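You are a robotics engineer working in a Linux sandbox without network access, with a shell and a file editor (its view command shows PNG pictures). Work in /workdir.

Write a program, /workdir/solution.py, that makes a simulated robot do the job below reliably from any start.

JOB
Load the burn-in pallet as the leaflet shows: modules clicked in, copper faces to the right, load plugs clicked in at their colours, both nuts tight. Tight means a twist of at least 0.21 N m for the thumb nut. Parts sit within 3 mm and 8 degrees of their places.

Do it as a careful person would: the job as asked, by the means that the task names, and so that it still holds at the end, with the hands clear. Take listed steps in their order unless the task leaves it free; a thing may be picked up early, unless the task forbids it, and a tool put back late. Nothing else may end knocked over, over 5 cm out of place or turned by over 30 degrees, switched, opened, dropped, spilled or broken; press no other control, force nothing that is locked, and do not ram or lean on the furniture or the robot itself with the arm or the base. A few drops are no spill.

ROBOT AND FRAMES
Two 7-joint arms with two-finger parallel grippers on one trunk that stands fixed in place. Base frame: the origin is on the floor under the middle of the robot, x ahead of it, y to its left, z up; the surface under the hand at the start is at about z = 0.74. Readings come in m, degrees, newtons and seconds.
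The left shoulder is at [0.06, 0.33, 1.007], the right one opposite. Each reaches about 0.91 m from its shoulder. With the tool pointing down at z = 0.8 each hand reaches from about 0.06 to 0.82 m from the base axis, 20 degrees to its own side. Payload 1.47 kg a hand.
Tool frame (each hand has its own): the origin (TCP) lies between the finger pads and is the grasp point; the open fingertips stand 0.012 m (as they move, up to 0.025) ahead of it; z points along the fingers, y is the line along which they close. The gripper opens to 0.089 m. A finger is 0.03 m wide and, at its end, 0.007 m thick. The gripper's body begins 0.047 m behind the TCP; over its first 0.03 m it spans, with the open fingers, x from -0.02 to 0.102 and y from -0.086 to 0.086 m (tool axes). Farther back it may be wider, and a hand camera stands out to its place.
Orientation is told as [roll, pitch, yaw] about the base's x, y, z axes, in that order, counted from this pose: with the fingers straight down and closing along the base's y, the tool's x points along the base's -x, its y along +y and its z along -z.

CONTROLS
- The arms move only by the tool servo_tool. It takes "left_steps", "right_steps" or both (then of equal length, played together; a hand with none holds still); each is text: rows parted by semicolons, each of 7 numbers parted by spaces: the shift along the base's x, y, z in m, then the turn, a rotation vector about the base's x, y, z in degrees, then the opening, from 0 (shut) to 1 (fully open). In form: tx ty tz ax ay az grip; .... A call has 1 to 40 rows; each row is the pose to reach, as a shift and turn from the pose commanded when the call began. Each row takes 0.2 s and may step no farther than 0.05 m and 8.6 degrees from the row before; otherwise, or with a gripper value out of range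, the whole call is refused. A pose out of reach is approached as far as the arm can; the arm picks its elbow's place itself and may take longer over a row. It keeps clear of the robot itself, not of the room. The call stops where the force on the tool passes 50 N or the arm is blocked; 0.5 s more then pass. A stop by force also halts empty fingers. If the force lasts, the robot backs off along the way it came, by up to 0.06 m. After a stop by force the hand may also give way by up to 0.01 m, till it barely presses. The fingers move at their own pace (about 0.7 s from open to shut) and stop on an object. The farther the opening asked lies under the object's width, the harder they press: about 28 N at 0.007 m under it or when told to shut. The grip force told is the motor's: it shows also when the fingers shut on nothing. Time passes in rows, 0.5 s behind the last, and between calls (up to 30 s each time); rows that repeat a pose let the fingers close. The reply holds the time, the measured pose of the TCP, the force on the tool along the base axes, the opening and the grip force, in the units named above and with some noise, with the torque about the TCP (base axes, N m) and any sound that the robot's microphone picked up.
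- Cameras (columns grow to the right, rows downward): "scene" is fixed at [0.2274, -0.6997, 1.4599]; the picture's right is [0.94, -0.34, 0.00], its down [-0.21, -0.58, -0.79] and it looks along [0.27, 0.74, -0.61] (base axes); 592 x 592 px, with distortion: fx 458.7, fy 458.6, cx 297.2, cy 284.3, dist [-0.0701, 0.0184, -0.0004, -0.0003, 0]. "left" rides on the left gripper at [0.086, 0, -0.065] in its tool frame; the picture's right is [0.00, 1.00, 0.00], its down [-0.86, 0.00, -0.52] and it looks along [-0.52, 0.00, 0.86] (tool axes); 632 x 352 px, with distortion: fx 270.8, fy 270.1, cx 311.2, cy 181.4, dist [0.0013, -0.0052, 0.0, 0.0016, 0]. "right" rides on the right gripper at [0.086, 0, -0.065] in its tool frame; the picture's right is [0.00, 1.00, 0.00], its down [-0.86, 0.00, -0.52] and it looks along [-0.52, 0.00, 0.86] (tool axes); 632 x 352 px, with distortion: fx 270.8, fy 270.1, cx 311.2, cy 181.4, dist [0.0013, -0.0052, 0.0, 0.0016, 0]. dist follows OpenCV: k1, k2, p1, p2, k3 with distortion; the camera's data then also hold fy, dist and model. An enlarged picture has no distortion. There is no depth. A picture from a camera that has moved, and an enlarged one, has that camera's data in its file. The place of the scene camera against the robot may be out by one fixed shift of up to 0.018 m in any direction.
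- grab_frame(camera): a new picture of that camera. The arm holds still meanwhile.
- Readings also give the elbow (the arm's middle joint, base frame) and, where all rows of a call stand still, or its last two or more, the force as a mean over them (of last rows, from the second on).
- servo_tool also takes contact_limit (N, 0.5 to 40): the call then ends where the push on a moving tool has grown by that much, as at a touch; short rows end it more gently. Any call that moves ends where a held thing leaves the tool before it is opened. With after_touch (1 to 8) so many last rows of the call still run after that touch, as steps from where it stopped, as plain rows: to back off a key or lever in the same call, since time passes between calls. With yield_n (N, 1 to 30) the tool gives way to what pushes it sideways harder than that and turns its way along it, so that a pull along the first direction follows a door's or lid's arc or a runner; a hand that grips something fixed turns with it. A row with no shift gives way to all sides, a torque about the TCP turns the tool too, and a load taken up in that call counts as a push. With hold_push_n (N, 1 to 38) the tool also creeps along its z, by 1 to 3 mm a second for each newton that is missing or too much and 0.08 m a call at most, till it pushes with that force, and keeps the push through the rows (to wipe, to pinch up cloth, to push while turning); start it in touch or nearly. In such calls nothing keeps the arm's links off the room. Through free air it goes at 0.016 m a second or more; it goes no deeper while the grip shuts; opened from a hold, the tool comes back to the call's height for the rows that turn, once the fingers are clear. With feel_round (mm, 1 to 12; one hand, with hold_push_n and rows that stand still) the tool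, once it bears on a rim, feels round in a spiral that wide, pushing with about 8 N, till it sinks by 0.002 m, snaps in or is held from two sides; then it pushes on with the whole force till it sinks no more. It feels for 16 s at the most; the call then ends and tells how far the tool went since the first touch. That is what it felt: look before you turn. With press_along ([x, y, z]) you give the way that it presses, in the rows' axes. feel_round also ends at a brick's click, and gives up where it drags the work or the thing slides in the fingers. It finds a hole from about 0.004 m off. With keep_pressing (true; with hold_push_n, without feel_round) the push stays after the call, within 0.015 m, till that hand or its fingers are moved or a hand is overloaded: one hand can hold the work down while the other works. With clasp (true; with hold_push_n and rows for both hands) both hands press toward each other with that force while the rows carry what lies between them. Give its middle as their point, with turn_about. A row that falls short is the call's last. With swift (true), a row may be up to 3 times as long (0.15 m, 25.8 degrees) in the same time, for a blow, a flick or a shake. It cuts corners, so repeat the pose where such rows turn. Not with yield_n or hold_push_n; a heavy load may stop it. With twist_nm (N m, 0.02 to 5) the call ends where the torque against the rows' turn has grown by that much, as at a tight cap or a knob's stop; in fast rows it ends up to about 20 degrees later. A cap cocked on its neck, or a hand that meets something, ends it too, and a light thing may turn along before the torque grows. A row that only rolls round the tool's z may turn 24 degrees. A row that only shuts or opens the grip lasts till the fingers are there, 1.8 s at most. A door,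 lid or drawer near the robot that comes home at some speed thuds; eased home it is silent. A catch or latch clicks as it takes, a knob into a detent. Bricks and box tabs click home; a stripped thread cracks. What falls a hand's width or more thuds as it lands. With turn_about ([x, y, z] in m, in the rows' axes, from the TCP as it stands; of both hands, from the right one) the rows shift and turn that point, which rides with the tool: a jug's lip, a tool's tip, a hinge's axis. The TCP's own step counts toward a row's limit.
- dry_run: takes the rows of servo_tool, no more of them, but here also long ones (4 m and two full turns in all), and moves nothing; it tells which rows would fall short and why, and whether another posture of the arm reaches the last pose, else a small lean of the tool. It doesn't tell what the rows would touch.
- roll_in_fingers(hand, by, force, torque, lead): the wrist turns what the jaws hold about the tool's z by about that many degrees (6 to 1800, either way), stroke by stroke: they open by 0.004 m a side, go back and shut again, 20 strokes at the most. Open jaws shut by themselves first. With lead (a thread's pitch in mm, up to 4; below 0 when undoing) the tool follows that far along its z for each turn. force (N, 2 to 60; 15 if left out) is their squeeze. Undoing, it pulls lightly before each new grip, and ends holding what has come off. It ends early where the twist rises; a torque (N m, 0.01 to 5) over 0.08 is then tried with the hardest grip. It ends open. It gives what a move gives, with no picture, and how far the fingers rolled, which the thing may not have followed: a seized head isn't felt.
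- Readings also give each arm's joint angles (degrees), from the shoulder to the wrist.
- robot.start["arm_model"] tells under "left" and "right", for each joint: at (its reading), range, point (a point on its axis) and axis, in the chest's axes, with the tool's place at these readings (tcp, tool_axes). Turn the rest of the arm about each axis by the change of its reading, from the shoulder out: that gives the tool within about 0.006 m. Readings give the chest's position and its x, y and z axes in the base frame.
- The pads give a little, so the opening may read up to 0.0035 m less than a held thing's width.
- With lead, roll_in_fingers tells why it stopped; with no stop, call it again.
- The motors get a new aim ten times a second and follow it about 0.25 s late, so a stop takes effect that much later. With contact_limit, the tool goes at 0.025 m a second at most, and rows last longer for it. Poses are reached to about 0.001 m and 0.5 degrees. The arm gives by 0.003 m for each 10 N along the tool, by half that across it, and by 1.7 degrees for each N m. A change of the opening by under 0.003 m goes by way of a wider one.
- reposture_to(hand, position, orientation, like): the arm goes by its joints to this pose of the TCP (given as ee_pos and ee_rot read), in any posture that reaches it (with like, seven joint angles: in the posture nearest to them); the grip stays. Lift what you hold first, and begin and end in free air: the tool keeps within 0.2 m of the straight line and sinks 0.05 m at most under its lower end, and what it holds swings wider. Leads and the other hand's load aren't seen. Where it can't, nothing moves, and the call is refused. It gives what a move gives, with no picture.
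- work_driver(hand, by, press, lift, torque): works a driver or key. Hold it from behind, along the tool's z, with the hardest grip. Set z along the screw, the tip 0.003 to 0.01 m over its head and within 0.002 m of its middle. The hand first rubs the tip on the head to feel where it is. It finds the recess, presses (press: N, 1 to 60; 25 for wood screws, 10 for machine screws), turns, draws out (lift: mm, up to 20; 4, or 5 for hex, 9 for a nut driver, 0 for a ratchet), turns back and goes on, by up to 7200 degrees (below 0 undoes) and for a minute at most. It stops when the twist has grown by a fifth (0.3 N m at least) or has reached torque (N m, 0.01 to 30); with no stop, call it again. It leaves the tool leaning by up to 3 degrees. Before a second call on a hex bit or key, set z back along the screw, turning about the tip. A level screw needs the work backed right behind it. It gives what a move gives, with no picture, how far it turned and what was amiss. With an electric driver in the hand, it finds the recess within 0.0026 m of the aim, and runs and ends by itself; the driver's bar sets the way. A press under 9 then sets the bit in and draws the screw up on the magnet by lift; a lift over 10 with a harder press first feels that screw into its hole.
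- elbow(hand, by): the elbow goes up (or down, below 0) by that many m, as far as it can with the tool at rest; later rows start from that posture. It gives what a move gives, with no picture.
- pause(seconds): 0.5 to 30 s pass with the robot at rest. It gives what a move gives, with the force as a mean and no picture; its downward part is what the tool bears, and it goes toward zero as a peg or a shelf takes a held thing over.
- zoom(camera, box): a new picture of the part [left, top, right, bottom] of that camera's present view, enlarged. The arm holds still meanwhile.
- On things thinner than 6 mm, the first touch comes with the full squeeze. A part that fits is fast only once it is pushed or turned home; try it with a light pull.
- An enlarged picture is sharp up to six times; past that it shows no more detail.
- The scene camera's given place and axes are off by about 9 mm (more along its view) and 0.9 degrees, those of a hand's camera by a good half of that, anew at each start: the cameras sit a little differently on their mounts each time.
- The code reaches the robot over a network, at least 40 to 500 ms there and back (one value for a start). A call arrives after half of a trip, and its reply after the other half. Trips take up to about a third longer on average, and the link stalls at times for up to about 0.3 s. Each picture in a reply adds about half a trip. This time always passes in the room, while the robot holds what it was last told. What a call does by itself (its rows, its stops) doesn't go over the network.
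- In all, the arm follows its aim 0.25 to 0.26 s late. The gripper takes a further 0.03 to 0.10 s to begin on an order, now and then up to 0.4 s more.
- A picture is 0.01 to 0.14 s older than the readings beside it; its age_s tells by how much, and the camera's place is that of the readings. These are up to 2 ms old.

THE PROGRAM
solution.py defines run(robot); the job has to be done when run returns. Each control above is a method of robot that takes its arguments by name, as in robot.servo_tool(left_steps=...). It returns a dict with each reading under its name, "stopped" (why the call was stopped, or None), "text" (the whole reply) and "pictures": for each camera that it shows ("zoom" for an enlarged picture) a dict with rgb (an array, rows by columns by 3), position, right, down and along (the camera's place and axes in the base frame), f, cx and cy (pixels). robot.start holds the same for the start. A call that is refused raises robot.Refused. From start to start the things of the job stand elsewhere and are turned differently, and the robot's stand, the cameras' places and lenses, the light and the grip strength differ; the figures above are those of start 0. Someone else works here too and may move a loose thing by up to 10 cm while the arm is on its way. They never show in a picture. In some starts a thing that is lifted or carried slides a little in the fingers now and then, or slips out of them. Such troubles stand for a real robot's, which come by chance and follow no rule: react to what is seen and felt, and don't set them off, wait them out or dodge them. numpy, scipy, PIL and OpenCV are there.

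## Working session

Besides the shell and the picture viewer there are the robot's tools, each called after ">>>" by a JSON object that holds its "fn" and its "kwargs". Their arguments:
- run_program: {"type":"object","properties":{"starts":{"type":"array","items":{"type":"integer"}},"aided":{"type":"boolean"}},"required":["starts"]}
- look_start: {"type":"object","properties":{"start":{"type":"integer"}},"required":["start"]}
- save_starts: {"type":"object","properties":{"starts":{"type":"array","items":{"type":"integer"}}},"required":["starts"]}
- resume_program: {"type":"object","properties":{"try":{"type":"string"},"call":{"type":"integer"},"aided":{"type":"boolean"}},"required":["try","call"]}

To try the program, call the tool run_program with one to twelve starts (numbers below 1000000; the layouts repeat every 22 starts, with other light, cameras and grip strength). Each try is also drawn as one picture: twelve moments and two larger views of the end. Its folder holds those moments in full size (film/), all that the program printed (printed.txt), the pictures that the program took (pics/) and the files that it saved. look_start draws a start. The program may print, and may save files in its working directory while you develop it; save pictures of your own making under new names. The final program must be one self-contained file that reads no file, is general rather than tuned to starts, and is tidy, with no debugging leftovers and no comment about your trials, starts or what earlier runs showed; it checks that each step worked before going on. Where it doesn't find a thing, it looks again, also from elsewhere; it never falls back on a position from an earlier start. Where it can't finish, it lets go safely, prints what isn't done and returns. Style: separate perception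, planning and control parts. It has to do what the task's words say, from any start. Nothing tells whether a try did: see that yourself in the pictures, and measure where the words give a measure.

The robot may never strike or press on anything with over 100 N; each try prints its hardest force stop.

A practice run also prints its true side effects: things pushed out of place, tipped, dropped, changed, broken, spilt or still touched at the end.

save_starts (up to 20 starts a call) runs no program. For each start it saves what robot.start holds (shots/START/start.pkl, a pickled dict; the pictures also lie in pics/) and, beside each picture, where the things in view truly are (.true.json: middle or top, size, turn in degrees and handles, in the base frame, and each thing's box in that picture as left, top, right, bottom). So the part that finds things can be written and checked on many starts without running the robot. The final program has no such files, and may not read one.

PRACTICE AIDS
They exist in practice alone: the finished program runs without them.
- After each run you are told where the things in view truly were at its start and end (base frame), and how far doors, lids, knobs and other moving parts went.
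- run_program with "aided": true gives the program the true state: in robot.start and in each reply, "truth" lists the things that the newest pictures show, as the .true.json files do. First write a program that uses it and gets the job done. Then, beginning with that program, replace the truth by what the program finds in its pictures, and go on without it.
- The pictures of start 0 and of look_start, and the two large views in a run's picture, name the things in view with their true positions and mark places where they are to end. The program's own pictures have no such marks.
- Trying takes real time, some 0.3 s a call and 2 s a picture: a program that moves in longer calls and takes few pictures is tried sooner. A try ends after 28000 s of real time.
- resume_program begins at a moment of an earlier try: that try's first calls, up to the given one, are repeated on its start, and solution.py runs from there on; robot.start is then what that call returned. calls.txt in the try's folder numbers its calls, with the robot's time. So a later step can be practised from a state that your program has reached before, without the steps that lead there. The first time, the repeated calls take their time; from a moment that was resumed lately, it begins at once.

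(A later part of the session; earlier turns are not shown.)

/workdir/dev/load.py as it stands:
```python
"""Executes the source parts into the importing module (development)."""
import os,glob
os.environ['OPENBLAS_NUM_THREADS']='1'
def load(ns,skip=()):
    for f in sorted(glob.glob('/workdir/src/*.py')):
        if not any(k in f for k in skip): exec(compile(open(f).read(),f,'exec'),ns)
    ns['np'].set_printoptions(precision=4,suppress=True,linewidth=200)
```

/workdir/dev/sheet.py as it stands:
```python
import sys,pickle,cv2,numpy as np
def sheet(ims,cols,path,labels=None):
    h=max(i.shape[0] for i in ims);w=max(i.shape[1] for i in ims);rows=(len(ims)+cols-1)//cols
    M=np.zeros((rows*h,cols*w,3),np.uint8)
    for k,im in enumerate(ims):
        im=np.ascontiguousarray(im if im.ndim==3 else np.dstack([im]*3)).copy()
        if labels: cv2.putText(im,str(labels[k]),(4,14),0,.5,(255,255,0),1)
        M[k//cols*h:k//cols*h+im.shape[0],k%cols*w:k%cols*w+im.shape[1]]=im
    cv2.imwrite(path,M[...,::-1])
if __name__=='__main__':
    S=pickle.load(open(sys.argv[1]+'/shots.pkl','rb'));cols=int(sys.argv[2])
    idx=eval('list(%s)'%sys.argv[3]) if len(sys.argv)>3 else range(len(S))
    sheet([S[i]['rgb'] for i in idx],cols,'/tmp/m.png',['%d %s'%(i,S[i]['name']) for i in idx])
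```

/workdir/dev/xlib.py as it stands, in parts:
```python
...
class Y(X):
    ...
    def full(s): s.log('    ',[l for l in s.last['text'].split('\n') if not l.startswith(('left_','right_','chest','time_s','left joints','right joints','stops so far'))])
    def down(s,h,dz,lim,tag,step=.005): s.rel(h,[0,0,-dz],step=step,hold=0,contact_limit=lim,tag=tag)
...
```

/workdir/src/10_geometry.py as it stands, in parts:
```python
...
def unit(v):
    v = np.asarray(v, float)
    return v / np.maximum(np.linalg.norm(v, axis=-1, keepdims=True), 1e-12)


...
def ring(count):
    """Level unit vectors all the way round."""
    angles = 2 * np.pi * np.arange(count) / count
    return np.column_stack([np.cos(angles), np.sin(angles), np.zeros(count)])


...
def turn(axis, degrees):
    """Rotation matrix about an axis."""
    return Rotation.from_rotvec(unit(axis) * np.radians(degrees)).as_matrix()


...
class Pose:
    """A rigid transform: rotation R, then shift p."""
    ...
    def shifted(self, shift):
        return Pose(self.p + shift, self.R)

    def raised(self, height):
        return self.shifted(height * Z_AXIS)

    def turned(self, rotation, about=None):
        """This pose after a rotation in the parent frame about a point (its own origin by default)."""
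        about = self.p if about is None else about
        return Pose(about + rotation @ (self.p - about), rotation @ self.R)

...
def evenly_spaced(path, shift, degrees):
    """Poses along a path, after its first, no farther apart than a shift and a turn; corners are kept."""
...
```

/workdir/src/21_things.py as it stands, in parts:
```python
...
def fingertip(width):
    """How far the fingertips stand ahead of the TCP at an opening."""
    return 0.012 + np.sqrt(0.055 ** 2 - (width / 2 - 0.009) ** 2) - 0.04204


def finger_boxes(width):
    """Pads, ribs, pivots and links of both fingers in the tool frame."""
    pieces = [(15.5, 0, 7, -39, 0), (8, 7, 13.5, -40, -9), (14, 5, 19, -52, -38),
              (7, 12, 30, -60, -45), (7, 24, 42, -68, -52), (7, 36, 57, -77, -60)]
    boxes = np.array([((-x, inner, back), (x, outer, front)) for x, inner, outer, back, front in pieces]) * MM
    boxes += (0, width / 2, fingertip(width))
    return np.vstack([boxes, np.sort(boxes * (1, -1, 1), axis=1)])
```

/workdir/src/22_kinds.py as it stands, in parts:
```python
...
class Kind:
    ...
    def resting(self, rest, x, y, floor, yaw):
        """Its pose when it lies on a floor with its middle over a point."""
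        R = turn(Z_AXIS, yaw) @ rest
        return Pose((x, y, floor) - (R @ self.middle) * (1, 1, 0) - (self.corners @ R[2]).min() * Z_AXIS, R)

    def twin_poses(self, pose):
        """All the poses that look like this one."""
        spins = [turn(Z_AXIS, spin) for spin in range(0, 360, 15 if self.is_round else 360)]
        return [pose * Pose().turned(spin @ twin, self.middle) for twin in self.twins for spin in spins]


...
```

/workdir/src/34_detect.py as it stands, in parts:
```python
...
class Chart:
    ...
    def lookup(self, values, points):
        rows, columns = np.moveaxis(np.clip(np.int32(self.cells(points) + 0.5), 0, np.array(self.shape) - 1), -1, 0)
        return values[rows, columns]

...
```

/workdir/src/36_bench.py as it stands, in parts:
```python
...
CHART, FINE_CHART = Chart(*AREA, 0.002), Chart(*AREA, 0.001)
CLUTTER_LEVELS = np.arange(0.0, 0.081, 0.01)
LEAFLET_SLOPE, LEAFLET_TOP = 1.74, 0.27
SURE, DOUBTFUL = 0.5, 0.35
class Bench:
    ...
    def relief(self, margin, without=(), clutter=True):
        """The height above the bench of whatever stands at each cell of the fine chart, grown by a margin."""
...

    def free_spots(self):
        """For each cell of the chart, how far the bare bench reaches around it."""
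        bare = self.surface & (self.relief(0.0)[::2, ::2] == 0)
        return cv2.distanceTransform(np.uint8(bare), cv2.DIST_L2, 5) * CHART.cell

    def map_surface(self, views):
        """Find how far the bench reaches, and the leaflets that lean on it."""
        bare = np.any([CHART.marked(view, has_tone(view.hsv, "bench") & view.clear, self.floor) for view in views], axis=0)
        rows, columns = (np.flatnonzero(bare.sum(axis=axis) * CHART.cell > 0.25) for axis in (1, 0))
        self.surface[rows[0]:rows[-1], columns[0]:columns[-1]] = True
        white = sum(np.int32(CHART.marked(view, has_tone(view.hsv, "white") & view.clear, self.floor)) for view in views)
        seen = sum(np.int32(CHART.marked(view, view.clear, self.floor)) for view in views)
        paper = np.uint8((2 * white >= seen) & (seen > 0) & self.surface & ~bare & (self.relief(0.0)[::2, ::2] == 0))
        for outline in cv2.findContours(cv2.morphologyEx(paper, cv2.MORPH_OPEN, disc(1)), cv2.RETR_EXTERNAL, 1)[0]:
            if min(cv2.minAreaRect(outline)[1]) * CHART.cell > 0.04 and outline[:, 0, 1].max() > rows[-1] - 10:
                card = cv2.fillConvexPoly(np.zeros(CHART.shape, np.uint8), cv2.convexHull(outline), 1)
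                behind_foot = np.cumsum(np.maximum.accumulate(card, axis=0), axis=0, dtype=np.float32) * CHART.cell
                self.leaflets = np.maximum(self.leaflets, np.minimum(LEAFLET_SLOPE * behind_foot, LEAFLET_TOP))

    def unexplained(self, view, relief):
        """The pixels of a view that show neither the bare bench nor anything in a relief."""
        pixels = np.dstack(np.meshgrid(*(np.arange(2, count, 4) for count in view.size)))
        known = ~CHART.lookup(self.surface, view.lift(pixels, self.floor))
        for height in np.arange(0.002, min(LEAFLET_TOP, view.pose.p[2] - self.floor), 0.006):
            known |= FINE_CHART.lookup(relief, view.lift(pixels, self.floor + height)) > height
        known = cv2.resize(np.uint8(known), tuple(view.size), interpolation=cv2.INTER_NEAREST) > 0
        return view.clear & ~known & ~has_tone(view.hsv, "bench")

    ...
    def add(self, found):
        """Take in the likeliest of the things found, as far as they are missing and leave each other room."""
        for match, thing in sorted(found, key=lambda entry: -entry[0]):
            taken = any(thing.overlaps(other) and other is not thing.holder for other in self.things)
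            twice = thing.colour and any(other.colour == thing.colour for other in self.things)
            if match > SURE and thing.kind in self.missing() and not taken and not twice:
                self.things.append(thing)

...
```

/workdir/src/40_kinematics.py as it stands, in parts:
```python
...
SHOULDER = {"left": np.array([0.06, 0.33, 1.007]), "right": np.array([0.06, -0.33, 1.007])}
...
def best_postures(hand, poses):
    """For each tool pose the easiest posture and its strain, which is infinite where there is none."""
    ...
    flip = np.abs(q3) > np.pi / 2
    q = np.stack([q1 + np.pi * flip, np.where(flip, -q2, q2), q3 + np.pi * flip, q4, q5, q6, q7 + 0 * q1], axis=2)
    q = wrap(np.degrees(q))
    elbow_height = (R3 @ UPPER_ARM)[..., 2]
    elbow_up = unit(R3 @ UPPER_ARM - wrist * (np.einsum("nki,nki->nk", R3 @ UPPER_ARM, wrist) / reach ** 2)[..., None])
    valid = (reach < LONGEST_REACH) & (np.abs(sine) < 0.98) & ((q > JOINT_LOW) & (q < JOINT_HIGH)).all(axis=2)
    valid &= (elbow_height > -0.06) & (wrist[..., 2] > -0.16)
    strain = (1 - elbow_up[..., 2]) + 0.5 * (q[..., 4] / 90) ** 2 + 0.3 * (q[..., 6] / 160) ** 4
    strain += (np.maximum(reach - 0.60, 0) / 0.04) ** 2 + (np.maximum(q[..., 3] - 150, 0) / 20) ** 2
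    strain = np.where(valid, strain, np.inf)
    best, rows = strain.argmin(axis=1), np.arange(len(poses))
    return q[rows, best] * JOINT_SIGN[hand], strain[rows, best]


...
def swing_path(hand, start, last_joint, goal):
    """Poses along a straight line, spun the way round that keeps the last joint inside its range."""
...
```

```bash
cd /workdir/runs && for r in 009_start22 010_start22; do echo == $r; cut -c1-260 $r/log.txt | grep -v '^jump\|^move \|^grip' | head -60; done; ls 010_start22
```

```text
== 009_start22
1797882962.3048024
still 3                            [ 0.2 -0.2  0.1] [ 0.3 -0.  -0.1] [22.9, 24.4, -4.1, 82.5, 1.5, 73.2, 17.7]
[0.0, 0.0, -90.0]  s45 h1          [ 0.9  0.3 -1. ] [ 0.   0.2 -0.1] [22.5, 28.3, -3.6, 91.8, 2.1, 60.1, 17.2]
still 3                            [ 0.9  0.3 -0.9] [ 0.   0.1 -0.1] [22.5, 28.2, -3.6, 91.9, 2.1, 60.0, 17.2]
[0.0, 0.0, 90.0]  s45 h1           [ 1.4  0.8 -0.3] [-0.1  0.  -0.1] [22.2, 24.6, -3.6, 82.3, 1.6, 73.2, 17.5]
pause                              [ 1.3  0.8 -0.9] [ 0.   0.1 -0.1] [22.2, 24.6, -3.6, 82.3, 1.6, 73.2, 17.5]
[0.0, 0.0, -90.0]  s45 h1          [1.2 1.3 0.2] [ 0.   0.2 -0.1] [22.1, 28.1, -3.2, 91.8, 1.8, 60.3, 17.3]
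still 3                            [1.3 1.3 0.6] [ 0.   0.1 -0.1] [22.1, 28.1, -3.2, 91.8, 1.8, 60.3, 17.3]
[0.0, 0.0, 90.0]  s45 h1           [0.6 0.9 1.6] [-0.1  0.1 -0.1] [21.9, 24.4, -3.1, 82.2, 1.4, 73.5, 17.6]
pause                              [0.5 0.9 1.2] [ 0.   0.1 -0.1] [21.9, 24.5, -3.1, 82.2, 1.4, 73.5, 17.6]
[0.0, 0.0, -90.0]  s45 h5          [-0.7 -1.3  0.5] [ 0.   0.1 -0.1] [21.9, 27.9, -2.7, 92.0, 1.5, 60.1, 17.7]
[0.0, 0.0, 90.0]  s45 h5           [-1.4  0.   0.9] [ 0.   0.1 -0.1] [21.7, 24.1, -2.6, 82.7, 1.2, 73.2, 17.9]
[0.0, 0.0, -90.0]  s45 h0          [-1.6  0.2 -0.3] [ 0.   0.2 -0.1] [21.5, 27.7, -2.3, 92.4, 1.3, 60.0, 17.8]
[0.0, 0.0, 90.0]  s45 h0           [-0.5 -1.4  1.4] [-0.1  0.  -0. ] [21.4, 24.3, -2.1, 82.4, 1.0, 73.3, 18.1]
[0.0, 0.0, -90.0]  s10 h1          [-0.8  0.8  0. ] [ 0.   0.1 -0.1] [21.1, 27.8, -1.9, 92.3, 1.1, 60.0, 17.8]
[0.0, 0.0, 90.0]  s10 h1           [-0.8  0.5  0.2] [ 0.   0.1 -0.1] [21.0, 24.2, -1.8, 82.8, 0.8, 73.1, 18.1]
[0.0, 0.0, -90.0]  s4 h1           [0.3 0.2 0.7] [ 0.   0.1 -0.1] [20.8, 28.0, -1.5, 91.9, 0.9, 60.2, 18.0]
[0.4, 0.0, 0.0]  s45 h1            [0.  0.2 0.8] [ 0.   0.1 -0.1] [20.8, 28.0, -1.5, 91.9, 0.9, 60.2, 18.0]
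[0.4, 0.0, 0.0]  s45 h1            [0.5 0.7 0.9] [ 0.   0.1 -0.1] [20.8, 28.1, -1.5, 91.7, 0.9, 60.3, 17.9]
[0.4, 0.0, 0.0]  s45 h1            [0.1 0.7 1. ] [ 0.   0.1 -0.1] [20.8, 28.1, -1.5, 91.7, 0.9, 60.3, 17.9]
[0.4, 0.0, 0.0]  s45 h1            [0.4 0.3 0.7] [ 0.   0.1 -0.1] [20.8, 28.3, -1.5, 91.5, 0.9, 60.4, 17.9]
[0.4, 0.0, 0.0]  s45 h1            [-0.1  0.3  0.5] [ 0.   0.1 -0.1] [20.8, 28.3, -1.5, 91.5, 0.9, 60.4, 17.9]
[0.4, 0.0, 0.0]  s45 h1            [ 0.  -0.8 -0.5] [ 0.   0.1 -0.1] [20.8, 28.5, -1.5, 91.3, 0.9, 60.3, 18.0]
[0.0, -0.4, 0.0]  s45 h1           [ 0.3 -0.2  0.9] [ 0.   0.1 -0.1] [20.8, 28.4, -1.5, 91.2, 0.9, 60.4, 18.0]
[0.0, -0.4, 0.0]  s45 h1           [0.2 0.2 0.6] [ 0.   0.1 -0.1] [20.8, 28.4, -1.5, 91.2, 0.9, 60.4, 18.0]
[0.0, -0.4, 0.0]  s45 h1           [ 0.5 -0.3  0.5] [ 0.   0.1 -0.1] [20.9, 28.6, -1.5, 91.0, 0.9, 60.5, 18.1]
[0.0, -0.4, 0.0]  s45 h1           [0.5 0.2 0.6] [ 0.   0.1 -0.1] [20.9, 28.6, -1.5, 91.0, 0.9, 60.5, 18.1]
[0.0, -0.4, 0.0]  s45 h1           [0.5 0.6 0.5] [ 0.   0.1 -0.1] [20.9, 28.6, -1.5, 91.0, 0.9, 60.5, 18.1]
[0.0, -0.4, 0.0]  s45 h1           [ 0.  -0.7 -0.5] [ 0.   0.1 -0.1] [21.0, 28.6, -1.5, 91.1, 0.9, 60.4, 18.2]
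[0.0, 0.0, 0.0] (0, 0, 0.2) s45 h1  [ 0.1 -0.6 -0.3] [ 0.   0.1 -0.3] [21.0, 28.6, -1.5, 91.1, 0.9, 60.4, 18.2]
[0.0, 0.0, 0.0] (0, 0, 0.2) s45 h1  [ 0.1 -0.4  0.7] [0.  0.1 0. ] [21.1, 28.6, -1.5, 91.0, 0.9, 60.5, 18.7]
[0.0, 0.0, 0.0] (0, 0, 0.2) s45 h1  [ 0.1 -0.3  0.5] [ 0.   0.1 -0.2] [21.0, 28.6, -1.5, 91.0, 0.9, 60.5, 18.7]
[0.0, 0.0, 0.0] (0, 0, 0.2) s45 h1  [ 0.1 -0.3  0.6] [0.  0.1 0.1] [21.1, 28.6, -1.6, 91.0, 1.0, 60.5, 19.1]
[0.0, 0.0, 0.0] (0, 0, 0.2) s45 h1  [ 0.1 -0.3  0.6] [ 0.   0.1 -0.1] [21.1, 28.6, -1.6, 91.0, 1.0, 60.5, 19.1]
[0.0, 0.0, 5.0]  s45 h1            [ 0.7 -0.5  0.4] [ 0.   0.1 -0.1] [21.1, 28.4, -1.6, 90.5, 1.0, 61.2, 19.2]
[0.0, 0.0, -5.0]  s45 h1           [0.5 0.2 0.7] [ 0.   0.2 -0. ] [21.0, 28.6, -1.6, 90.9, 1.0, 60.6, 19.1]
[0.0, 0.0, 5.0]  s45 h1            [0.3 0.1 0.2] [-0.1  0.1 -0.1] [21.0, 28.3, -1.6, 90.7, 1.0, 61.1, 19.1]
[0.0, 0.0, -5.0]  s45 h1           [-0.8  0.1 -0.5] [ 0.   0.2 -0.1] [21.1, 28.5, -1.6, 91.3, 1.0, 60.4, 19.1]
[3.0, 0.0, 0.0]  s45 h1            [ 0.2 -0.4  0.3] [ 0.   0.1 -0. ] [21.0, 29.2, -1.6, 90.2, 1.0, 60.8, 19.1]
[-3.0, 0.0, 0.0]  s45 h1           [-0.5 -0.7 -0.8] [ 0.   0.1 -0.1] [21.1, 28.6, -1.6, 91.2, 1.0, 60.3, 19.2]
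[0.0, 3.0, 0.0]  s45 h1            [ 0.  -1.1 -0.7] [ 0.   0.1 -0. ] [20.9, 28.5, -1.6, 91.4, 1.0, 60.3, 18.9]
[0.0, -3.0, 0.0]  s45 h1           [ 0.1 -0.4 -0.8] [ 0.   0.1 -0.1] [21.1, 28.7, -1.6, 91.1, 1.0, 60.3, 19.2]
[0.0, 0.0, 20.0]  s5 h1 C          [-0.2  0.3  0.6] [ 0.   0.1 -0.1] [21.0, 27.4, -1.6, 89.5, 0.9, 63.2, 19.1]
[0.0, 0.0, -20.0]  s5 h1 C         [-1.  -0.2  0. ] [ 0.   0.2 -0.1] [21.0, 28.4, -1.5, 91.3, 0.9, 60.4, 19.2]
[0.0, 0.0, 20.0]  s5 h1 C          [-0.7 -0.4  0.7] [ 0.   0.1 -0.1] [21.0, 27.3, -1.5, 89.6, 0.8, 63.2, 19.3]
[0.0, 0.0, -20.0]  s5 h1 C         [-0.6  0.2  0. ] [ 0.   0.1 -0.1] [20.9, 28.5, -1.4, 91.3, 0.9, 60.3, 19.2]
[0.0, 0.0, 20.0]  s2 h1            [-0.4 -0.2  0.1] [ 0.   0.1 -0.1] [20.9, 27.4, -1.4, 89.5, 0.8, 63.2, 19.2]
[0.0, 0.0, -20.0]  s2 h1           [-0.6  0.8  0.4] [ 0.   0.1 -0.1] [20.8, 28.5, -1.4, 91.2, 0.8, 60.4, 19.1]
[0.0, 0.0, 20.0]  s1 h1            [-0.4 -0.1  0.3] [ 0.   0.1 -0.1] [20.9, 27.4, -1.3, 89.5, 0.8, 63.2, 19.3]
[0.0, 0.0, -20.0]  s1 h1           [-0.4  0.4  0.3] [ 0.   0.1 -0.1] [20.8, 28.5, -1.3, 91.2, 0.8, 60.4, 19.2]
[0.0, 250.0, 50.0] (0, 0, 40) s45 h1  [-0.1 -1.7 -1. ] [-0.1 -0.2  0.1] [7.1, 19.6, -13.8, 96.9, 5.2, 63.9, 31.9]
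[0.0, 0.0, -50.0]  s45 h1          [-0.4 -1.1 -1.5] [-0.1 -0.2  0.1] [6.8, 22.5, -13.3, 101.4, 6.2, 56.6, 31.2]
[0.0, 0.0, 50.0]  s45 h1           [ 1.4 -1.1 -0.2] [-0.1 -0.2  0.1] [6.9, 19.8, -13.6, 96.5, 5.2, 64.1, 31.9]
[0.0, -250.0, 0.0] (0, 0, -40) s45 h1  [ 1.3 -0.2 -1.5] [ 0.2 -0.2  0.1] [20.1, 26.3, -0.3, 86.5, -0.1, 67.1, 19.9]
[0.0, 0.0, -50.0]  s45 h1          [-0.6  0.5 -0.7] [ 0.2 -0.1  0.1] [20.0, 28.3, -0.2, 91.6, -0.1, 60.0, 20.0]
[0.0, 0.0, -10.0]  s5 h1           [-0.1  0.4 -0.7] [ 0.2 -0.1  0.1] [21.7, 29.1, -2.3, 92.2, 1.0, 58.7, 19.3]
[-200.0, 0.0, 0.0] (0, 0, 90) s45 h1  [0.  0.6 0.7] [-0.2  0.1 -0.1] [35.6, -3.5, -6.5, 136.2, -0.3, 47.3, 119.2]
[0.0, 0.0, -10.0]  s5 h1           [-0.1  0.2 -0.4] [-0.2  0.1 -0.1] [35.5, -2.3, -6.4, 136.9, -0.1, 45.4, 119.0]
[0.0, 0.0, 10.0]  s5 h1            [0.9 0.3 0.4] [-0.2  0.1 -0.1] [35.4, -3.4, -6.4, 136.0, -0.2, 47.3, 119.1]
[200.0, 0.0, 0.0] (0, 0, -90) s45 h1  [ 0.4 -1.1 -0.5] [-0.2 -0.   0.1] [20.6, 29.2, -1.0, 91.9, 0.8, 58.8, 19.4]
== 010_start22
1797883188.5432422
grasp [-0.0002 -0.0224  0.029 ]
rel            r 14.4 [434.8 -14.9 152.7] [-0.2, -27.9, 172.7] F [-0.3, 0.5, -0.9] T [0.02, 0.01, 0.0] w 0.0319 28.1 
seat [-52.2332 -80.4     58.9949]
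touch          r 22.1 [-52.1 -79.9  59. ] [-0.1, 62.1, 179.4] F [0.4, 0.7, -2.9] T [0.04, -0.01, -0.01] w 0.0319 27.9 ['heard: snap', 'stopped in row 5 (right hand): the force on the tool changed by as much as was asked; the commanded pose now l']
feel           r 39.7 [-50.6 -81.9  58. ] [2.5, 63.5, -178.8] F [0.23, -1.22, 7.29] T [0.1, -0.31, -0.33] w 0.032 27.3 ['the right tool went since the first touch: [-0.0019, -0.0015, -0.0012]']
     ['the right tool went since the first touch: [-0.0019, -0.0015, -0.0012]']
rel            r 43.2 [-53.  -88.  152.1] [3.4, 62.6, -177.0] F [0.5, 0.2, 0.3] T [-0.02, -0.01, 0.02] w 0.042 0.0 
rel            l 53.4 [-388.6   -5.3  205.9] [0.2, 0.1, -160.0] F [0.1, -0.3, -0.9] T [0.02, -0.02, -0.01] w 0.0222 28.3 
touch          l 59.1 [-150.3   26.9  172.2] [0.2, 0.0, 165.0] F [0.5, -0.6, 0.4] T [-0.01, -0.02, -0.03] w 0.0222 28.1 ['stopped in row 3 (left hand): the force on the tool changed by as much as was asked; the commanded pose now li']
feel           l 70.0 [-149.6   22.5   92.3] [0.7, 0.1, 165.0] F [-0.01, -0.29, 1.76] T [0.0, 0.0, -0.03] w 0.0222 27.6 ['the left tool went since the first touch: [-0.0048, -0.0008, -0.0798]']
     ['the left tool went since the first touch: [-0.0048, -0.0008, -0.0798]']
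sleeve down    l 71.6 [-149.5   22.5   80.1] [0.7, 0.2, 165.0] F [-0.1, -0.6, 0.1] T [-0.02, -0.03, 0.02] w 0.0222 28.2 ['stopped in row 5 (left hand): the force on the tool changed by as much as was asked; the commanded pose now li']
rel            l 74.5 [-151.3   21.1  199.8] [0.7, 0.2, 165.0] F [0.3, 0.5, 0.6] T [0.03, -0.03, 0.01] w 0.0499 0.0 
rel            l 81.3 [-137.2  159.1  206.8] [0.1, 7.9, 175.0] F [-0.1, 0.3, -1.0] T [0.01, 0.0, 0.01] w 0.0221 28.0 
touch          l 87.3 [148.6  22.  173.1] [0.1, 7.9, 165.0] F [-0.5, 0.3, -0.8] T [0.02, 0.0, 0.01] w 0.0221 28.3 ['stopped in row 3 (left hand): the force on the tool changed by as much as was asked; the commanded pose now li']
feel           l 99.9 [149.6  22.5  94.1] [0.2, 8.2, 164.9] F [3.05, -3.29, 0.83] T [-0.01, -0.03, 0.01] w 0.0221 28.2 
     []
sleeve down    l 101.5 [149.7  22.4  81. ] [0.1, 8.1, 164.9] F [2.2, -2.7, 0.4] T [-0.02, -0.03, -0.01] w 0.0221 28.2 ['stopped in row 5 (left hand): the force on the tool changed by as much as was asked; the commanded pose now li']
rel            l 104.4 [149.7  20.5 201.9] [0.1, 8.1, 164.9] F [-0.6, 0.2, -0.2] T [-0.03, 0.01, 0.01] w 0.0503 0.0 
rel            l 112.0 [-11.  119.3 156.8] [-0.2, -0.2, 90.6] F [0.2, 0.0, -2.4] T [-0.01, 0.01, -0.03] w 0.0282 27.9 
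touch          l 116.2 [ -0.1  24.1 134.9] [-0.1, -0.1, 89.5] F [0.1, 0.7, -2.5] T [0.1, 0.02, 0.0] w 0.0282 28.3 ['stopped in row 3 (left hand): the force on the tool changed by as much as was asked; the commanded pose now li']
feel           l 124.1 [ -2.3  23.2 108.6] [0.0, -0.4, 89.8] F [-0.13, -0.05, 2.69] T [0.01, -0.02, -0.01] w 0.0282 28.5 ['the left tool went since the first touch: [-0.0016, 0.0023, -0.0264]', 'stopped in row 3 (left hand): it sank and bears again, or is held
     ['the left tool went since the first touch: [-0.0016, 0.0023, -0.0264]', 'stopped in row 3 (left hand): it sank and bears again, or is held from two sides; the commanded pose is now the measured one']
bar down       l 125.2 [ -2.2  23.3 108.6] [0.0, -0.4, 89.8] F [-0.5, 0.1, -2.9] T [0.13, -0.02, -0.01] w 0.0282 27.3 ['stopped in row 2 (left hand): the force on the tool changed by as much as was asked; the commanded pose now li']
rel            l 128.0 [ -2.5  23.2 209.8] [-0.1, -0.3, 89.7] F [0.7, 0.6, -0.4] T [0.02, 0.0, -0.02] w 0.0497 0.1 
rel            r 139.1 [312.1  23.2 160.4] [-0.1, 0.1, -160.2] F [-0.7, 0.0, -0.8] T [0.01, 0.01, 0.02] w 0.0295 28.1 
touch          r 144.7 [149.   25.8 137.4] [-0.1, 0.1, -160.2] F [0.0, -0.3, -0.6] T [0.03, -0.03, 0.0] w 0.0295 27.4 ['stopped in row 3 (right hand): the force on the tool changed by as much as was asked; the commanded pose now l']
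feel           r 149.3 [150.7  24.6 131.7] [-0.1, 0.6, -160.2] F [-0.29, -0.39, 4.34] T [-0.03, -0.01, -0.02] w 0.0291 27.8 ['the right tool went since the first touch: [-0.0022, -0.0021, -0.0053]', 'stopped in row 3 (right hand): it sank and bears again, or i
     ['the right tool went since the first touch: [-0.0022, -0.0021, -0.0053]', 'stopped in row 3 (right hand): it sank and bears again, or is held from two sides; the commanded pose is now the measured one']
roll           r 177.9 [150.8  25.3 130.1] [-0.2, 0.7, -160.3] F [-0.19, -0.04, 0.0] T [-0.03, -0.01, 0.01] w 0.0445 0.1 ['fingers rolled: 360.0', 'strokes: 4']
     ['fingers rolled: 360.0', 'strokes: 4']
roll           r 239.7 [150.6  25.  126.6] [-0.8, -0.5, 39.2] F [0.08, 0.07, -0.08] T [-0.02, 0.02, 0.01] w 0.0445 0.1 ['fingers rolled: 1060.0', 'strokes: 7']
     ['fingers rolled: 1060.0', 'strokes: 7']
roll           r 299.7 [150.5  25.3 124.2] [-0.6, -0.2, 38.8] F [0.12, -0.04, -0.21] T [-0.01, 0.03, -0.02] w 0.0445 0.1 ['fingers rolled: 900.0', 'strokes: 6']
     ['fingers rolled: 900.0', 'strokes: 6']
roll           r 320.2 [150.6  25.2 124.4] [0.3, 0.5, -164.8] F [0.09, -0.16, -0.27] T [0.0, -0.02, 0.0] w 0.0445 0.0 ['fingers rolled: 11.0', 'strokes: 2', 'stopped: the twist at the wrist rose to the torque asked for']
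     ['fingers rolled: 11.0', 'strokes: 2', 'stopped: the twist at the wrist rose to the torque asked for']
1797883646.0456195
calls.txt
film
film.png
log.txt
pics
printed.txt
shots.pkl
solution.py
```

```bash
cd /workdir && python3 - <<'EOF'
import re
s=open('src/36_bench.py').read()
old=s[s.index("                card = cv2.fillConvexPoly"):s.index("    def unexplained")]
new='''                card = cv2.fillConvexPoly(np.zeros(CHART.shape, np.uint8), cv2.convexHull(outline), 1)
                card[outline[:, 0, 1].min() + int(LEAFLET_SKEW / CHART.cell):] = 0
                behind_foot = np.cumsum(np.maximum.accumulate(card, axis=0), axis=0, dtype=np.float32) * CHART.cell
                self.leaflets = np.maximum(self.leaflets, np.minimum(LEAFLET_SLOPE * behind_foot, LEAFLET_TOP))

'''
s=s.replace(old,new).replace("LEAFLET_SLOPE, LEAFLET_TOP = 1.74, 0.27","LEAFLET_SLOPE, LEAFLET_TOP, LEAFLET_SKEW = 1.74, 0.27, 0.035")
open('src/36_bench.py','w').write(s)
EOF
cat > src/23_fittings.py <<'EOF'


@dataclass(frozen=True)
class Fitting:
    """How a kind of part goes in: its seats (mm, on the pallet), the way from the first touch to the
    seat (mm), the most that the tool may be tilted, the push (N), and whether it clicks."""
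    xs: tuple
    y: float
    z: float
    entry: float
    tilt: float
    push: float
    clicks: bool = False

    def seat(self, x):
        return Pose(np.array([x, self.y, self.z]) * MM)


FITTINGS = {
    MODULE: Fitting(SLOT_X, ROW_Y, 18, entry=16, tilt=30, push=20, clicks=True),
    SINK: Fitting(SLOT_X, ROW_Y, 26, entry=34, tilt=30, push=8),
    PLUG: Fitting(SLOT_X, SOCKET_Y, 30, entry=14, tilt=66, push=12, clicks=True),
    SLEEVE: Fitting(STUD_X, ROW_Y, 14, entry=92, tilt=30, push=8),
    BAR: Fitting((0,), ROW_Y, 80, entry=26, tilt=20, push=8),
    NUT: Fitting(STUD_X, ROW_Y, 92, entry=14, tilt=0, push=6),
}
EOF
cat > src/42_grasps.py <<'EOF'
# =============================================================================
# Planning: grasps
# =============================================================================

GRIPPER_BODY = np.array([((-22, -53, -80), (31, 53, -45)), ((-38, -55, -170), (38, 55, -80)),
                         ((78, -14, -100), (100, 14, -66)), ((95, -14, -95), (108, 14, -76)),
                         ((31, -14, -125), (90, 14, -88)), ((-57, -30, -118), (-33, 30, -82)),
                         ((-38, -38, -230), (38, 38, -170))]) * MM
WRIST_SWEEP = 0.131
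PAD_HALF_WIDTH, PAD_LENGTH = 14.5, 26.0

# Where the fingers may pinch a part: the closing axis, the box between the pads (mm), and whether
# the grip is firm enough to put the part in.
PINCHES = {
    MODULE: ((0, (-10, -45, 0), (10, 45, 42), True), (2, (-10, -45, 0), (10, 45, 42), False)),
    SINK: ((1, (-19, -20.4, 34), (19, 20.4, 54), True), (0, (-19, -20, 24), (19, 20, 54), False)),
    PLUG: ((0, (-16, -8, 0), (16, 8, 28), True), (1, (-16, -8, 0), (16, 8, 28), True),
           (2, (-11, -2, -14), (11, 2, 28), False)),
    SLEEVE: ((1, (-3, -11, 0), (3, 11, 66), True),),
    BAR: ((1, (-40, -14, 0), (40, 14, 12), True),),
    NUT: ((1, (-3, -15, 6), (3, 15, 18), True),),
}


def shell(boxes, spacing):
    """Points all over the faces of boxes."""
    faces = []
    for low, high in boxes:
        ticks = [np.linspace(a, b, int(np.ceil((b - a) / spacing)) + 1) for a, b in zip(low, high)]
        points = np.stack(np.meshgrid(*ticks), axis=-1).reshape(-1, 3)
        faces.append(points[((points == low) | (points == high)).any(axis=1)])
    return np.vstack(faces)


@lru_cache
def body_points():
    wrist = [ring(60) * radius - z * Z_AXIS for radius, z in ((0.09, 0.19), (0.12, 0.215), (WRIST_SWEEP, 0.25))]
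    return np.vstack([shell(GRIPPER_BODY[[0, 2, 3]], 0.009), shell(GRIPPER_BODY[[1, 4, 5, 6]], 0.016), *wrist])


@lru_cache(maxsize=64)
def hand_points(opening, width):
    """The surface of a hand whose fingers shut from an opening to a width, in the tool frame."""
    pads = finger_boxes(width)
    return np.vstack([body_points(), shell(finger_boxes(opening), 0.008), shell(pads[[0, len(pads) // 2]], 0.008)])


@dataclass(eq=False)
class Grip:
    """One way of turning the hand to a part, with all the bites that it can take there, the best first."""
    R: np.ndarray
    bites: np.ndarray
    costs: np.ndarray
    width: float
    firm: bool

    def grasp(self, bite=0):
        """The tool's pose in the part's frame."""
        return Pose(self.bites[bite], self.R)


def rate_bites(R, face, middle):
    """Places for the fingertips (mm) on a face, and their costs: for little cover, and for pinching off centre."""
    local = (face - middle) @ R
    first = local[:, 2].min()
    tips = np.array(list(grid(np.arange(-20, 21, 2.0), [0], first + np.arange(4, 40, 1.5))))
    behind = tips[:, None, 2] - local[:, 2]
    covered = (np.abs(local[:, 0] - tips[:, None, 0]) < PAD_HALF_WIDTH) & (behind > 0) & (behind < PAD_LENGTH)
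    cover = covered.sum(axis=1)
    centres = covered @ (face - middle) / np.maximum(cover, 1)[:, None]
    lever = np.linalg.norm(centres[:, :2], axis=1)
    return middle + tips @ R.T, cover, (lever / 4) ** 2 + 0.01 * (tips[:, 2] - first) + 0.002 * np.abs(tips[:, 0])


@lru_cache
def grips_of(kind):
    """All the grips on a kind of part, ten degrees apart."""
    grips = []
    for axis, low, high, firm in PINCHES[kind]:
        middle, width = np.add(low, high) / 2, (high[axis] - low[axis]) * MM
        ticks = [[middle[k]] if k == axis else np.arange(low[k] + 0.5, high[k]) for k in range(3)]
        face, rated = np.array(list(grid(*ticks))), []
        for side, angle in grid(SIDES, range(0, 360, 10)):
            closing = side * np.eye(3)[axis]
            approach = turn(closing, angle) @ (X_AXIS if axis == 2 else -Z_AXIS)
            R = np.column_stack([np.cross(closing, approach), closing, approach])
            rated.append((R, *rate_bites(R, face, middle)))
        most = max(cover.max() for _, _, cover, _ in rated)
        for R, tips, cover, costs in rated:
            costs = costs + 3 * (1 - cover / most) ** 2 + (0 if firm else 1)
            usable = np.flatnonzero((cover > 0.25 * most) & (costs < 4))
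            order = usable[np.argsort(costs[usable])]
            order = order[::max(1, len(order) // 40)]
            bites = tips[order] * MM - fingertip(width) * R[:, 2]
            body = (body_points() @ R.T + bites[:, None]) / MM
            free = ~((body > np.subtract(kind.low, 8)) & (body < np.add(kind.high, 8))).all(axis=2).any(axis=1)
            if free.any():
                grips.append(Grip(R, bites[free], costs[order][free], width, firm))
    return grips
EOF
cat > src/44_plans.py <<'EOF'
# =============================================================================
# Planning: carrying a part from place to place
# =============================================================================

# The gap between open pad and part, the margin kept from everything else, and the cost of making do with them.
CLEARANCES = ((0.008, 0.005, 0.0), (0.005, 0.004, 0.5), (0.003, 0.002, 1.5))
OVER_BENCH, HOVER, ROUTE_MARGIN = 0.0028, 0.03, 0.014
LEANS = (0, -7, 7, -14, 14)
HANDY_SPOT = np.array([0.42, 0.0])
RELAY_COST = 5.0


@dataclass
class Stop:
    """One end of a carry: the poses of part and tool, and how wide the fingers open there."""
    part: Pose
    tool: Pose
    opening: float
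    lean: float


@dataclass
class Carry:
    hand: str
    grasp: Pose
    width: float
    pick: Stop
    place: Stop
    cost: float


def tilt_of(R):
    return np.degrees(np.arccos(np.clip(-R[2, 2], -1, 1)))


def sinking(points, relief, floor):
    """How deep the deepest of some points lies in a relief."""
    return (np.maximum(FINE_CHART.lookup(relief, points), OVER_BENCH) + floor - points[..., 2]).max(axis=-1)


class Site:
    """A place for a part, and what it costs to hold the part there with each grip."""

    def __init__(self, kind, pose, reliefs, floor, fitting=None, leans=(0,)):
        self.kind, self.pose, self.reliefs, self.floor, self.fitting = kind, pose, reliefs, floor, fitting
        self.ways = list(grid(kind.twin_poses(pose) if kind.is_round or fitting else [pose], leans))
        self.grips, self._levels = grips_of(kind), {}

    def tool(self, way, grasp):
        """The tool's pose for a grasp, leaning sideways about the fingertips if that way does."""
        pose, lean = self.ways[way]
        tool = pose * grasp
        return tool.turned(turn(np.cross(tool.R[:, 1], Z_AXIS), lean), tool(0.018 * Z_AXIS)) if lean else tool

    def opening(self, way, width, level):
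        return width + 2 * CLEARANCES[level][0] + 0.0005 * abs(self.ways[way][1])

    def rate(self, grasps):
        """For each hand, way and grasp the cost of strain and tilt."""
        most, easy = (self.fitting.tilt + 3, 0.7 * self.fitting.tilt + 3) if self.fitting else (72, 50)
        upward = np.array([pose.R[2] for pose, _ in self.ways])
        level = np.abs(upward @ np.array([grasp.R[:, 1] for grasp in grasps]).T) < 0.2
        tilts = np.degrees(np.arccos(np.clip(-upward @ np.array([grasp.R[:, 2] for grasp in grasps]).T, -1, 1)))
        chosen = np.argwhere(level & (tilts < most))
        rise = HOVER + (self.fitting.entry * MM if self.fitting else HOVER)
        tools = [self.tool(way, grasps[index]).raised(rise) for way, index in chosen]
        extra = (tilts / easy) ** 2 + np.array([(lean / 8) ** 2 for _, lean in self.ways])[:, None]
        costs = {hand: np.full(tilts.shape, np.inf) for hand in SHOULDER}
        for hand in SHOULDER if tools else ():
            strain = best_postures(hand, tools)[1]
            costs[hand][tuple(chosen.T)] = np.where(strain < (2.0 if self.fitting else 4.0), strain, np.inf)
        return {hand: cost + extra for hand, cost in costs.items()}

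    @cached_property
    def strains(self):
        return self.rate([grip.grasp() for grip in self.grips])

    def levels(self, way, grip):
        """For each bite the widest of the clearances that leaves the hand room."""
        if (way, grip) not in self._levels:
            tool = self.tool(way, grip.grasp())
            shifts = (grip.bites - grip.bites[0]) @ (tool.R @ grip.R.T).T
            levels = np.full(len(shifts), len(CLEARANCES))
            for level in reversed(range(len(CLEARANCES))):
                points = tool(hand_points(self.opening(way, grip.width, level), grip.width))
                left = levels == level + 1
                levels[left] -= sinking(points + shifts[left, None], self.reliefs[level], self.floor) < 0
            self._levels[way, grip] = levels
        return self._levels[way, grip]

    def options(self, grip, strains):
        """For each bite of a grip the least cost, and the way that gives it."""
        penalties = np.array([cost for _, _, cost in CLEARANCES] + [np.inf])
        costs = np.full((len(self.ways), len(grip.bites)), np.inf)
        for way in np.argsort(strains)[:14]:
            if strains[way] + grip.costs[0] < (costs + grip.costs).min() + 0.5:
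                costs[way] = strains[way] + penalties[self.levels(way, grip)]
        return costs.min(axis=0), costs.argmin(axis=0)

    def stop(self, way, grip, bite):
        opening = self.opening(way, grip.width, self.levels(way, grip)[bite])
        return Stop(self.ways[way][0], self.tool(way, grip.grasp(bite)), opening, self.ways[way][1])

    def stop_for(self, hand, grasp, width):
        """The best stop for a part that is already held, or None."""
        grip = Grip(grasp.R, grasp.p[None], np.zeros(1), width, True)
        costs, ways = self.options(grip, self.rate([grasp])[hand][:, 0])
        return self.stop(ways[0], grip, 0) if np.isfinite(costs[0]) else None


def carry_bounds(start, end):
    """The least that each hand and grip could cost between two sites, in rising order."""
    own = np.array([grip.costs[0] if grip.firm or not end.fitting else np.inf for grip in start.grips])
    bounds = {hand: own + start.strains[hand].min(axis=0) + end.strains[hand].min(axis=0) for hand in SHOULDER}
    return sorted((bound[index], hand, index) for hand, bound in bounds.items() for index in np.flatnonzero(bound < np.inf))


def plan_carry(start, end, limit=np.inf):
    """The cheapest carry between two sites that costs less than a limit, or None."""
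    best = None
    for bound, hand, index in carry_bounds(start, end):
        if bound >= limit:
            break
        grip = start.grips[index]
        (picks, pick_ways), (places, place_ways) = (site.options(grip, site.strains[hand][:, index]) for site in (start, end))
        costs = grip.costs + picks + places
        bite = costs.argmin()
        if costs[bite] < limit:
            limit = costs[bite]
            stops = start.stop(pick_ways[bite], grip, bite), end.stop(place_ways[bite], grip, bite)
            best = Carry(hand, grip.grasp(bite), grip.width, *stops, limit)
    return best


def turns_to_go(kind, R):
    """How many quarter turns in the fingers it takes to stand a part upright."""
    if any((R @ twin)[2, 2] > 0.5 for twin in kind.twins):
        return 0
    level_pinch = kind.is_round or any(axis != 2 and abs(R[2, axis]) < 0.5 for axis, *_ in PINCHES[kind])
    return 1 if abs(R[2, 2]) < 0.5 and level_pinch else 2


class Planner:
    """Plans for one part, among all else that is on the bench."""

    def __init__(self, bench, thing):
        self.bench, self.thing, self.kind = bench, thing, thing.kind
        self.reliefs = [bench.relief(margin, without=[thing]) for _, margin, _ in CLEARANCES]

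    def site(self, pose, **options):
        return Site(self.kind, pose, self.reliefs, self.bench.floor, **options)

    def seat(self, x):
        fitting = FITTINGS[self.kind]
        return self.site(self.bench.pallet.pose * fitting.seat(x), fitting=fitting)

    def spare_sites(self, near, rests):
        """Sites on the bare bench, spread out round a point, where the part can be set down."""
        room, points = self.bench.free_spots(without=[self.thing]), CHART.points()
        merit = np.minimum(room, 0.08) - 0.12 * np.linalg.norm(points - near[:2], axis=2)
        merit[(room < 0.04) | (points[..., 0] < 0.3) | (points[..., 0] > 0.68)] = -np.inf
        outline = shell([np.array([self.kind.low, self.kind.high]) * MM], 0.02)
        for _ in range(7):
            spot = points[np.unravel_index(merit.argmax(), merit.shape)]
            merit[np.linalg.norm(points - spot, axis=2) < 0.12] = -np.inf
            for rest in rests:
                for yaw in range(0, 360, 360 if self.kind.is_round and abs(rest[2, 2]) > 0.5 else 30):
                    pose = self.kind.resting(rest, *spot, self.bench.floor, yaw)
                    if CHART.lookup(room, pose(outline)).min() > 0.02:
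                        yield self.site(pose)

    def direct(self, x, limit=np.inf):
        return plan_carry(self.site(self.thing.pose), self.seat(x), limit)

    def relay(self, x, limit=np.inf):
        """The first leg of the cheapest way to a seat over a spare site, at the cost of both legs; or None."""
        start, end, best = self.site(self.thing.pose, leans=LEANS), self.seat(x), None
        rests = self.kind.rests if turns_to_go(self.kind, self.thing.pose.R) > 1 else self.kind.rests[:1]
        sites = self.spare_sites((self.thing.middle[:2] + end.pose.p[:2] + 2 * HANDY_SPOT) / 4, rests)
        bounds = [(site, carry_bounds(start, site), carry_bounds(site, end)) for site in sites]
        bounds = [(first[0][0] + second[0][0], first[0][0], site) for site, first, second in bounds if first and second]
        for bound, first_bound, site in sorted(bounds, key=lambda entry: entry[0])[:25]:
            second = plan_carry(site, end, limit - RELAY_COST - first_bound) if bound + RELAY_COST < limit else None
            first = second and plan_carry(start, site, limit - RELAY_COST - second.cost)
            if first:
                first.cost += second.cost + RELAY_COST
                best, limit = first, first.cost - 0.3
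        return best

    def improvement(self):
        """A carry that leaves the part handier and nearer to upright, or None."""
        start, now = self.site(self.thing.pose, leans=LEANS), turns_to_go(self.kind, self.thing.pose.R)
        for turns in range(now + 1):
            rests = [rest for rest in self.kind.rests if turns_to_go(self.kind, rest) == turns]
            best = None
            for site in itertools.islice(self.spare_sites(HANDY_SPOT, rests), 60):
                best = plan_carry(start, site, best.cost - 0.3 if best else np.inf) or best
            if best:
                return best
        return None

    def set_down(self, hand, grasp, width):
        """A stop on the bare bench for the part as it is held now, or None."""
        for rest in self.kind.rests:
            for site in self.spare_sites((self.thing.middle[:2] + HANDY_SPOT) / 2, [rest]):
                stop = site.stop_for(hand, grasp, width)
                if stop:
                    return stop
        return None


def plan_next(bench, things, x):
    """Which of some parts to take next toward a seat, its carry, and whether that ends in the seat."""
    planners, best = [Planner(bench, thing) for thing in things], None
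    for planner in planners:
        carry = planner.direct(x, best[1].cost if best else np.inf)
        best = (planner.thing, carry, True) if carry else best
    for planner in sorted(planners, key=lambda planner: np.linalg.norm(planner.thing.middle[:2] - HANDY_SPOT)):
        if not best or (best[2] and best[1].cost > RELAY_COST + 3 and planner.thing is best[0]):
            carry = planner.relay(x, best[1].cost if best else np.inf)
            best = (planner.thing, carry, False) if carry else best
    for planner in planners:
        carry = None if best else planner.improvement()
        best = (planner.thing, carry, False) if carry else best
    return best


def hover_over(tool, points, relief, floor, least):
    """The pose above a tool pose where all the points that ride with the tool clear a relief."""
    return tool.raised(max(least, sinking(tool(points), relief, floor) + HOVER / 2))


def plan_route(hand, start, last_joint, goal, points, relief, floor):
    """A path through free air for the points that ride with the tool: as low and straight as will do."""
    routes = []
    for rise, pull in sorted(grid((0.0, 0.03, 0.06, 0.1, 0.15), (0.0, 0.05, 0.12, 0.2)), key=sum):
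        height = min(start.p[2], goal.p[2]) + rise
        first, last = (pose.raised(max(height - pose.p[2], 0)).shifted(pull * unit((SHOULDER[hand] - pose.p) * (1, 1, 0)))
                       for pose in (start, goal))
        path = [first, first, *swing_path(hand, first, last_joint, last), last, goal]
        checked = evenly_spaced([start, *path], 0.02, 8.0)
        allowed = max(0.0, *(sinking(pose(points), relief, floor) for pose in (start, goal)))
        depth = max(sinking(pose(points), relief, floor) for pose in checked) - allowed
        beyond = np.isinf(best_postures(hand, checked)[1]).mean()
        routes.append((max(depth, 0) * 50 + beyond, len(routes), path))
        if routes[-1][0] < 0.02:
            break
    return min(routes)[2]
EOF
python3 - <<'EOF'
s=open('/workdir/src/36_bench.py').read()
s=s.replace('''    def free_spots(self):
        """For each cell of the chart, how far the bare bench reaches around it."""
        bare = self.surface & (self.relief(0.0)[::2, ::2] == 0)''','''    def free_spots(self, without):
        """For each cell of the chart, how far the bare bench reaches around it."""
        bare = self.surface & (self.relief(0.0, without)[::2, ::2] == 0)''')
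open('/workdir/src/36_bench.py','w').write(s)
s=open('/workdir/src/40_kinematics.py').read()
s=s.replace("(np.maximum(reach - 0.60, 0) / 0.04) ** 2","(np.maximum(reach - 0.59, 0) / 0.033) ** 2")
open('/workdir/src/40_kinematics.py','w').write(s)
EOF
cd dev && cat > p1.py <<'EOF'
from d import *
for k in PARTS:
    t0=time.time();G=grips_of(k);print(k.name,len(G),np.mean([len(g.bites) for g in G]),'%.1fs'%(time.time()-t0))
    for g in G:
        if g.R[2,2]<-.99 and g.R[:,1].sum()>0: print('   ',g.width,((g.bites+fingertip(g.width)*g.R[:,2])/MM).round(1)[:40:5].tolist(),g.costs[:40:5].round(2))
print(len(hand_points(.03,.02)),len(body_points()))
EOF
python3 p1.py
```

```text
power module 72 36.916666666666664 5.8s
    0.02 [[0.0, 0.0, 16.5], [0.0, -2.0, 16.5], [0.0, -2.0, 9.0], [0.0, -2.0, 24.0], [0.0, 4.0, 18.0], [0.0, 4.0, 21.0], [0.0, -2.0, 31.5], [0.0, 4.0, 31.5]] [0.27 0.52 0.58 0.76 1.28 1.36 1.55 2.3 ]
heat sink 144 43.19444444444444 1.5s
    0.040799999999999996 [[0.0, 0.0, 33.0], [0.0, 0.0, 40.5], [0.0, 0.0, 18.0], [0.0, 0.0, 46.5], [-2.0, 0.0, 15.0], [-6.0, 0.0, 39.0], [-8.0, 0.0, 31.5], [-6.0, 0.0, 46.5]] [0.21 0.58 1.19 1.42 1.99 2.35 2.95 3.37]
    0.038 [[0.0, 0.0, 28.5], [0.0, -2.0, 27.0], [0.0, 2.0, 21.0], [0.0, 0.0, 40.5], [0.0, -4.0, 30.0], [0.0, 4.0, 21.0], [0.0, -2.0, 45.0], [0.0, 4.0, 43.5]] [1.27 1.52 1.64 1.93 2.28 2.4  2.67 3.29]
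load plug 216 43.620370370370374 1.4s
    0.032 [[0.0, 0.0, 1.0], [0.0, -6.0, 5.5], [0.0, 8.0, -2.0], [0.0, -2.0, 13.0], [0.0, -2.0, -11.0], [0.0, -8.0, 16.0], [0.0, -10.0, -11.0], [0.0, 14.0, 7.0]] [0.28 0.37 0.56 0.8  1.04 1.37 1.73 2.4 ]
    0.016 [[0.0, 0.0, 2.5], [-2.0, 0.0, 8.5], [4.0, 0.0, 7.0], [4.0, 0.0, 13.0], [-4.0, 0.0, 16.0], [6.0, 0.0, 14.5], [-8.0, 0.0, -9.5], [10.0, 0.0, 10.0]] [0.26 0.68 0.98 1.39 1.69 2.15 2.78 3.24]
sleeve 72 43.19444444444444 0.4s
    0.022 [[0.0, 0.0, 39.0], [2.0, 0.0, 33.0], [-4.0, 0.0, 30.0], [10.0, 0.0, 27.0], [8.0, 0.0, 45.0], [-2.0, 0.0, 48.0], [-6.0, 0.0, 51.0], [-14.0, 0.0, 39.0]] [0.51 0.57 0.61 0.65 0.76 0.94 1.19 1.67]
locking bar 36 45.111111111111114 0.7s
    0.028 [[0.0, 0.0, 0.0], [2.0, 0.0, -1.5], [-2.0, 0.0, -12.0], [2.0, 0.0, 4.5], [-4.0, 0.0, -7.5], [-4.0, 0.0, -15.0], [4.0, 0.0, -18.0], [6.0, 0.0, -6.0]] [0.18 0.45 0.56 1.09 1.27 1.42 1.87 2.51]
thumb nut 72 43.22222222222222 0.4s
    0.03 [[0.0, 0.0, 6.0], [10.0, 0.0, 3.0], [-6.0, 0.0, -1.5], [4.0, 0.0, -6.0], [-2.0, 0.0, -9.0], [8.0, 0.0, -10.5], [-6.0, 0.0, 12.0], [-14.0, 0.0, -3.0]] [0.12 0.16 0.2  0.24 0.29 0.48 0.82 1.12]
1670 1062
```

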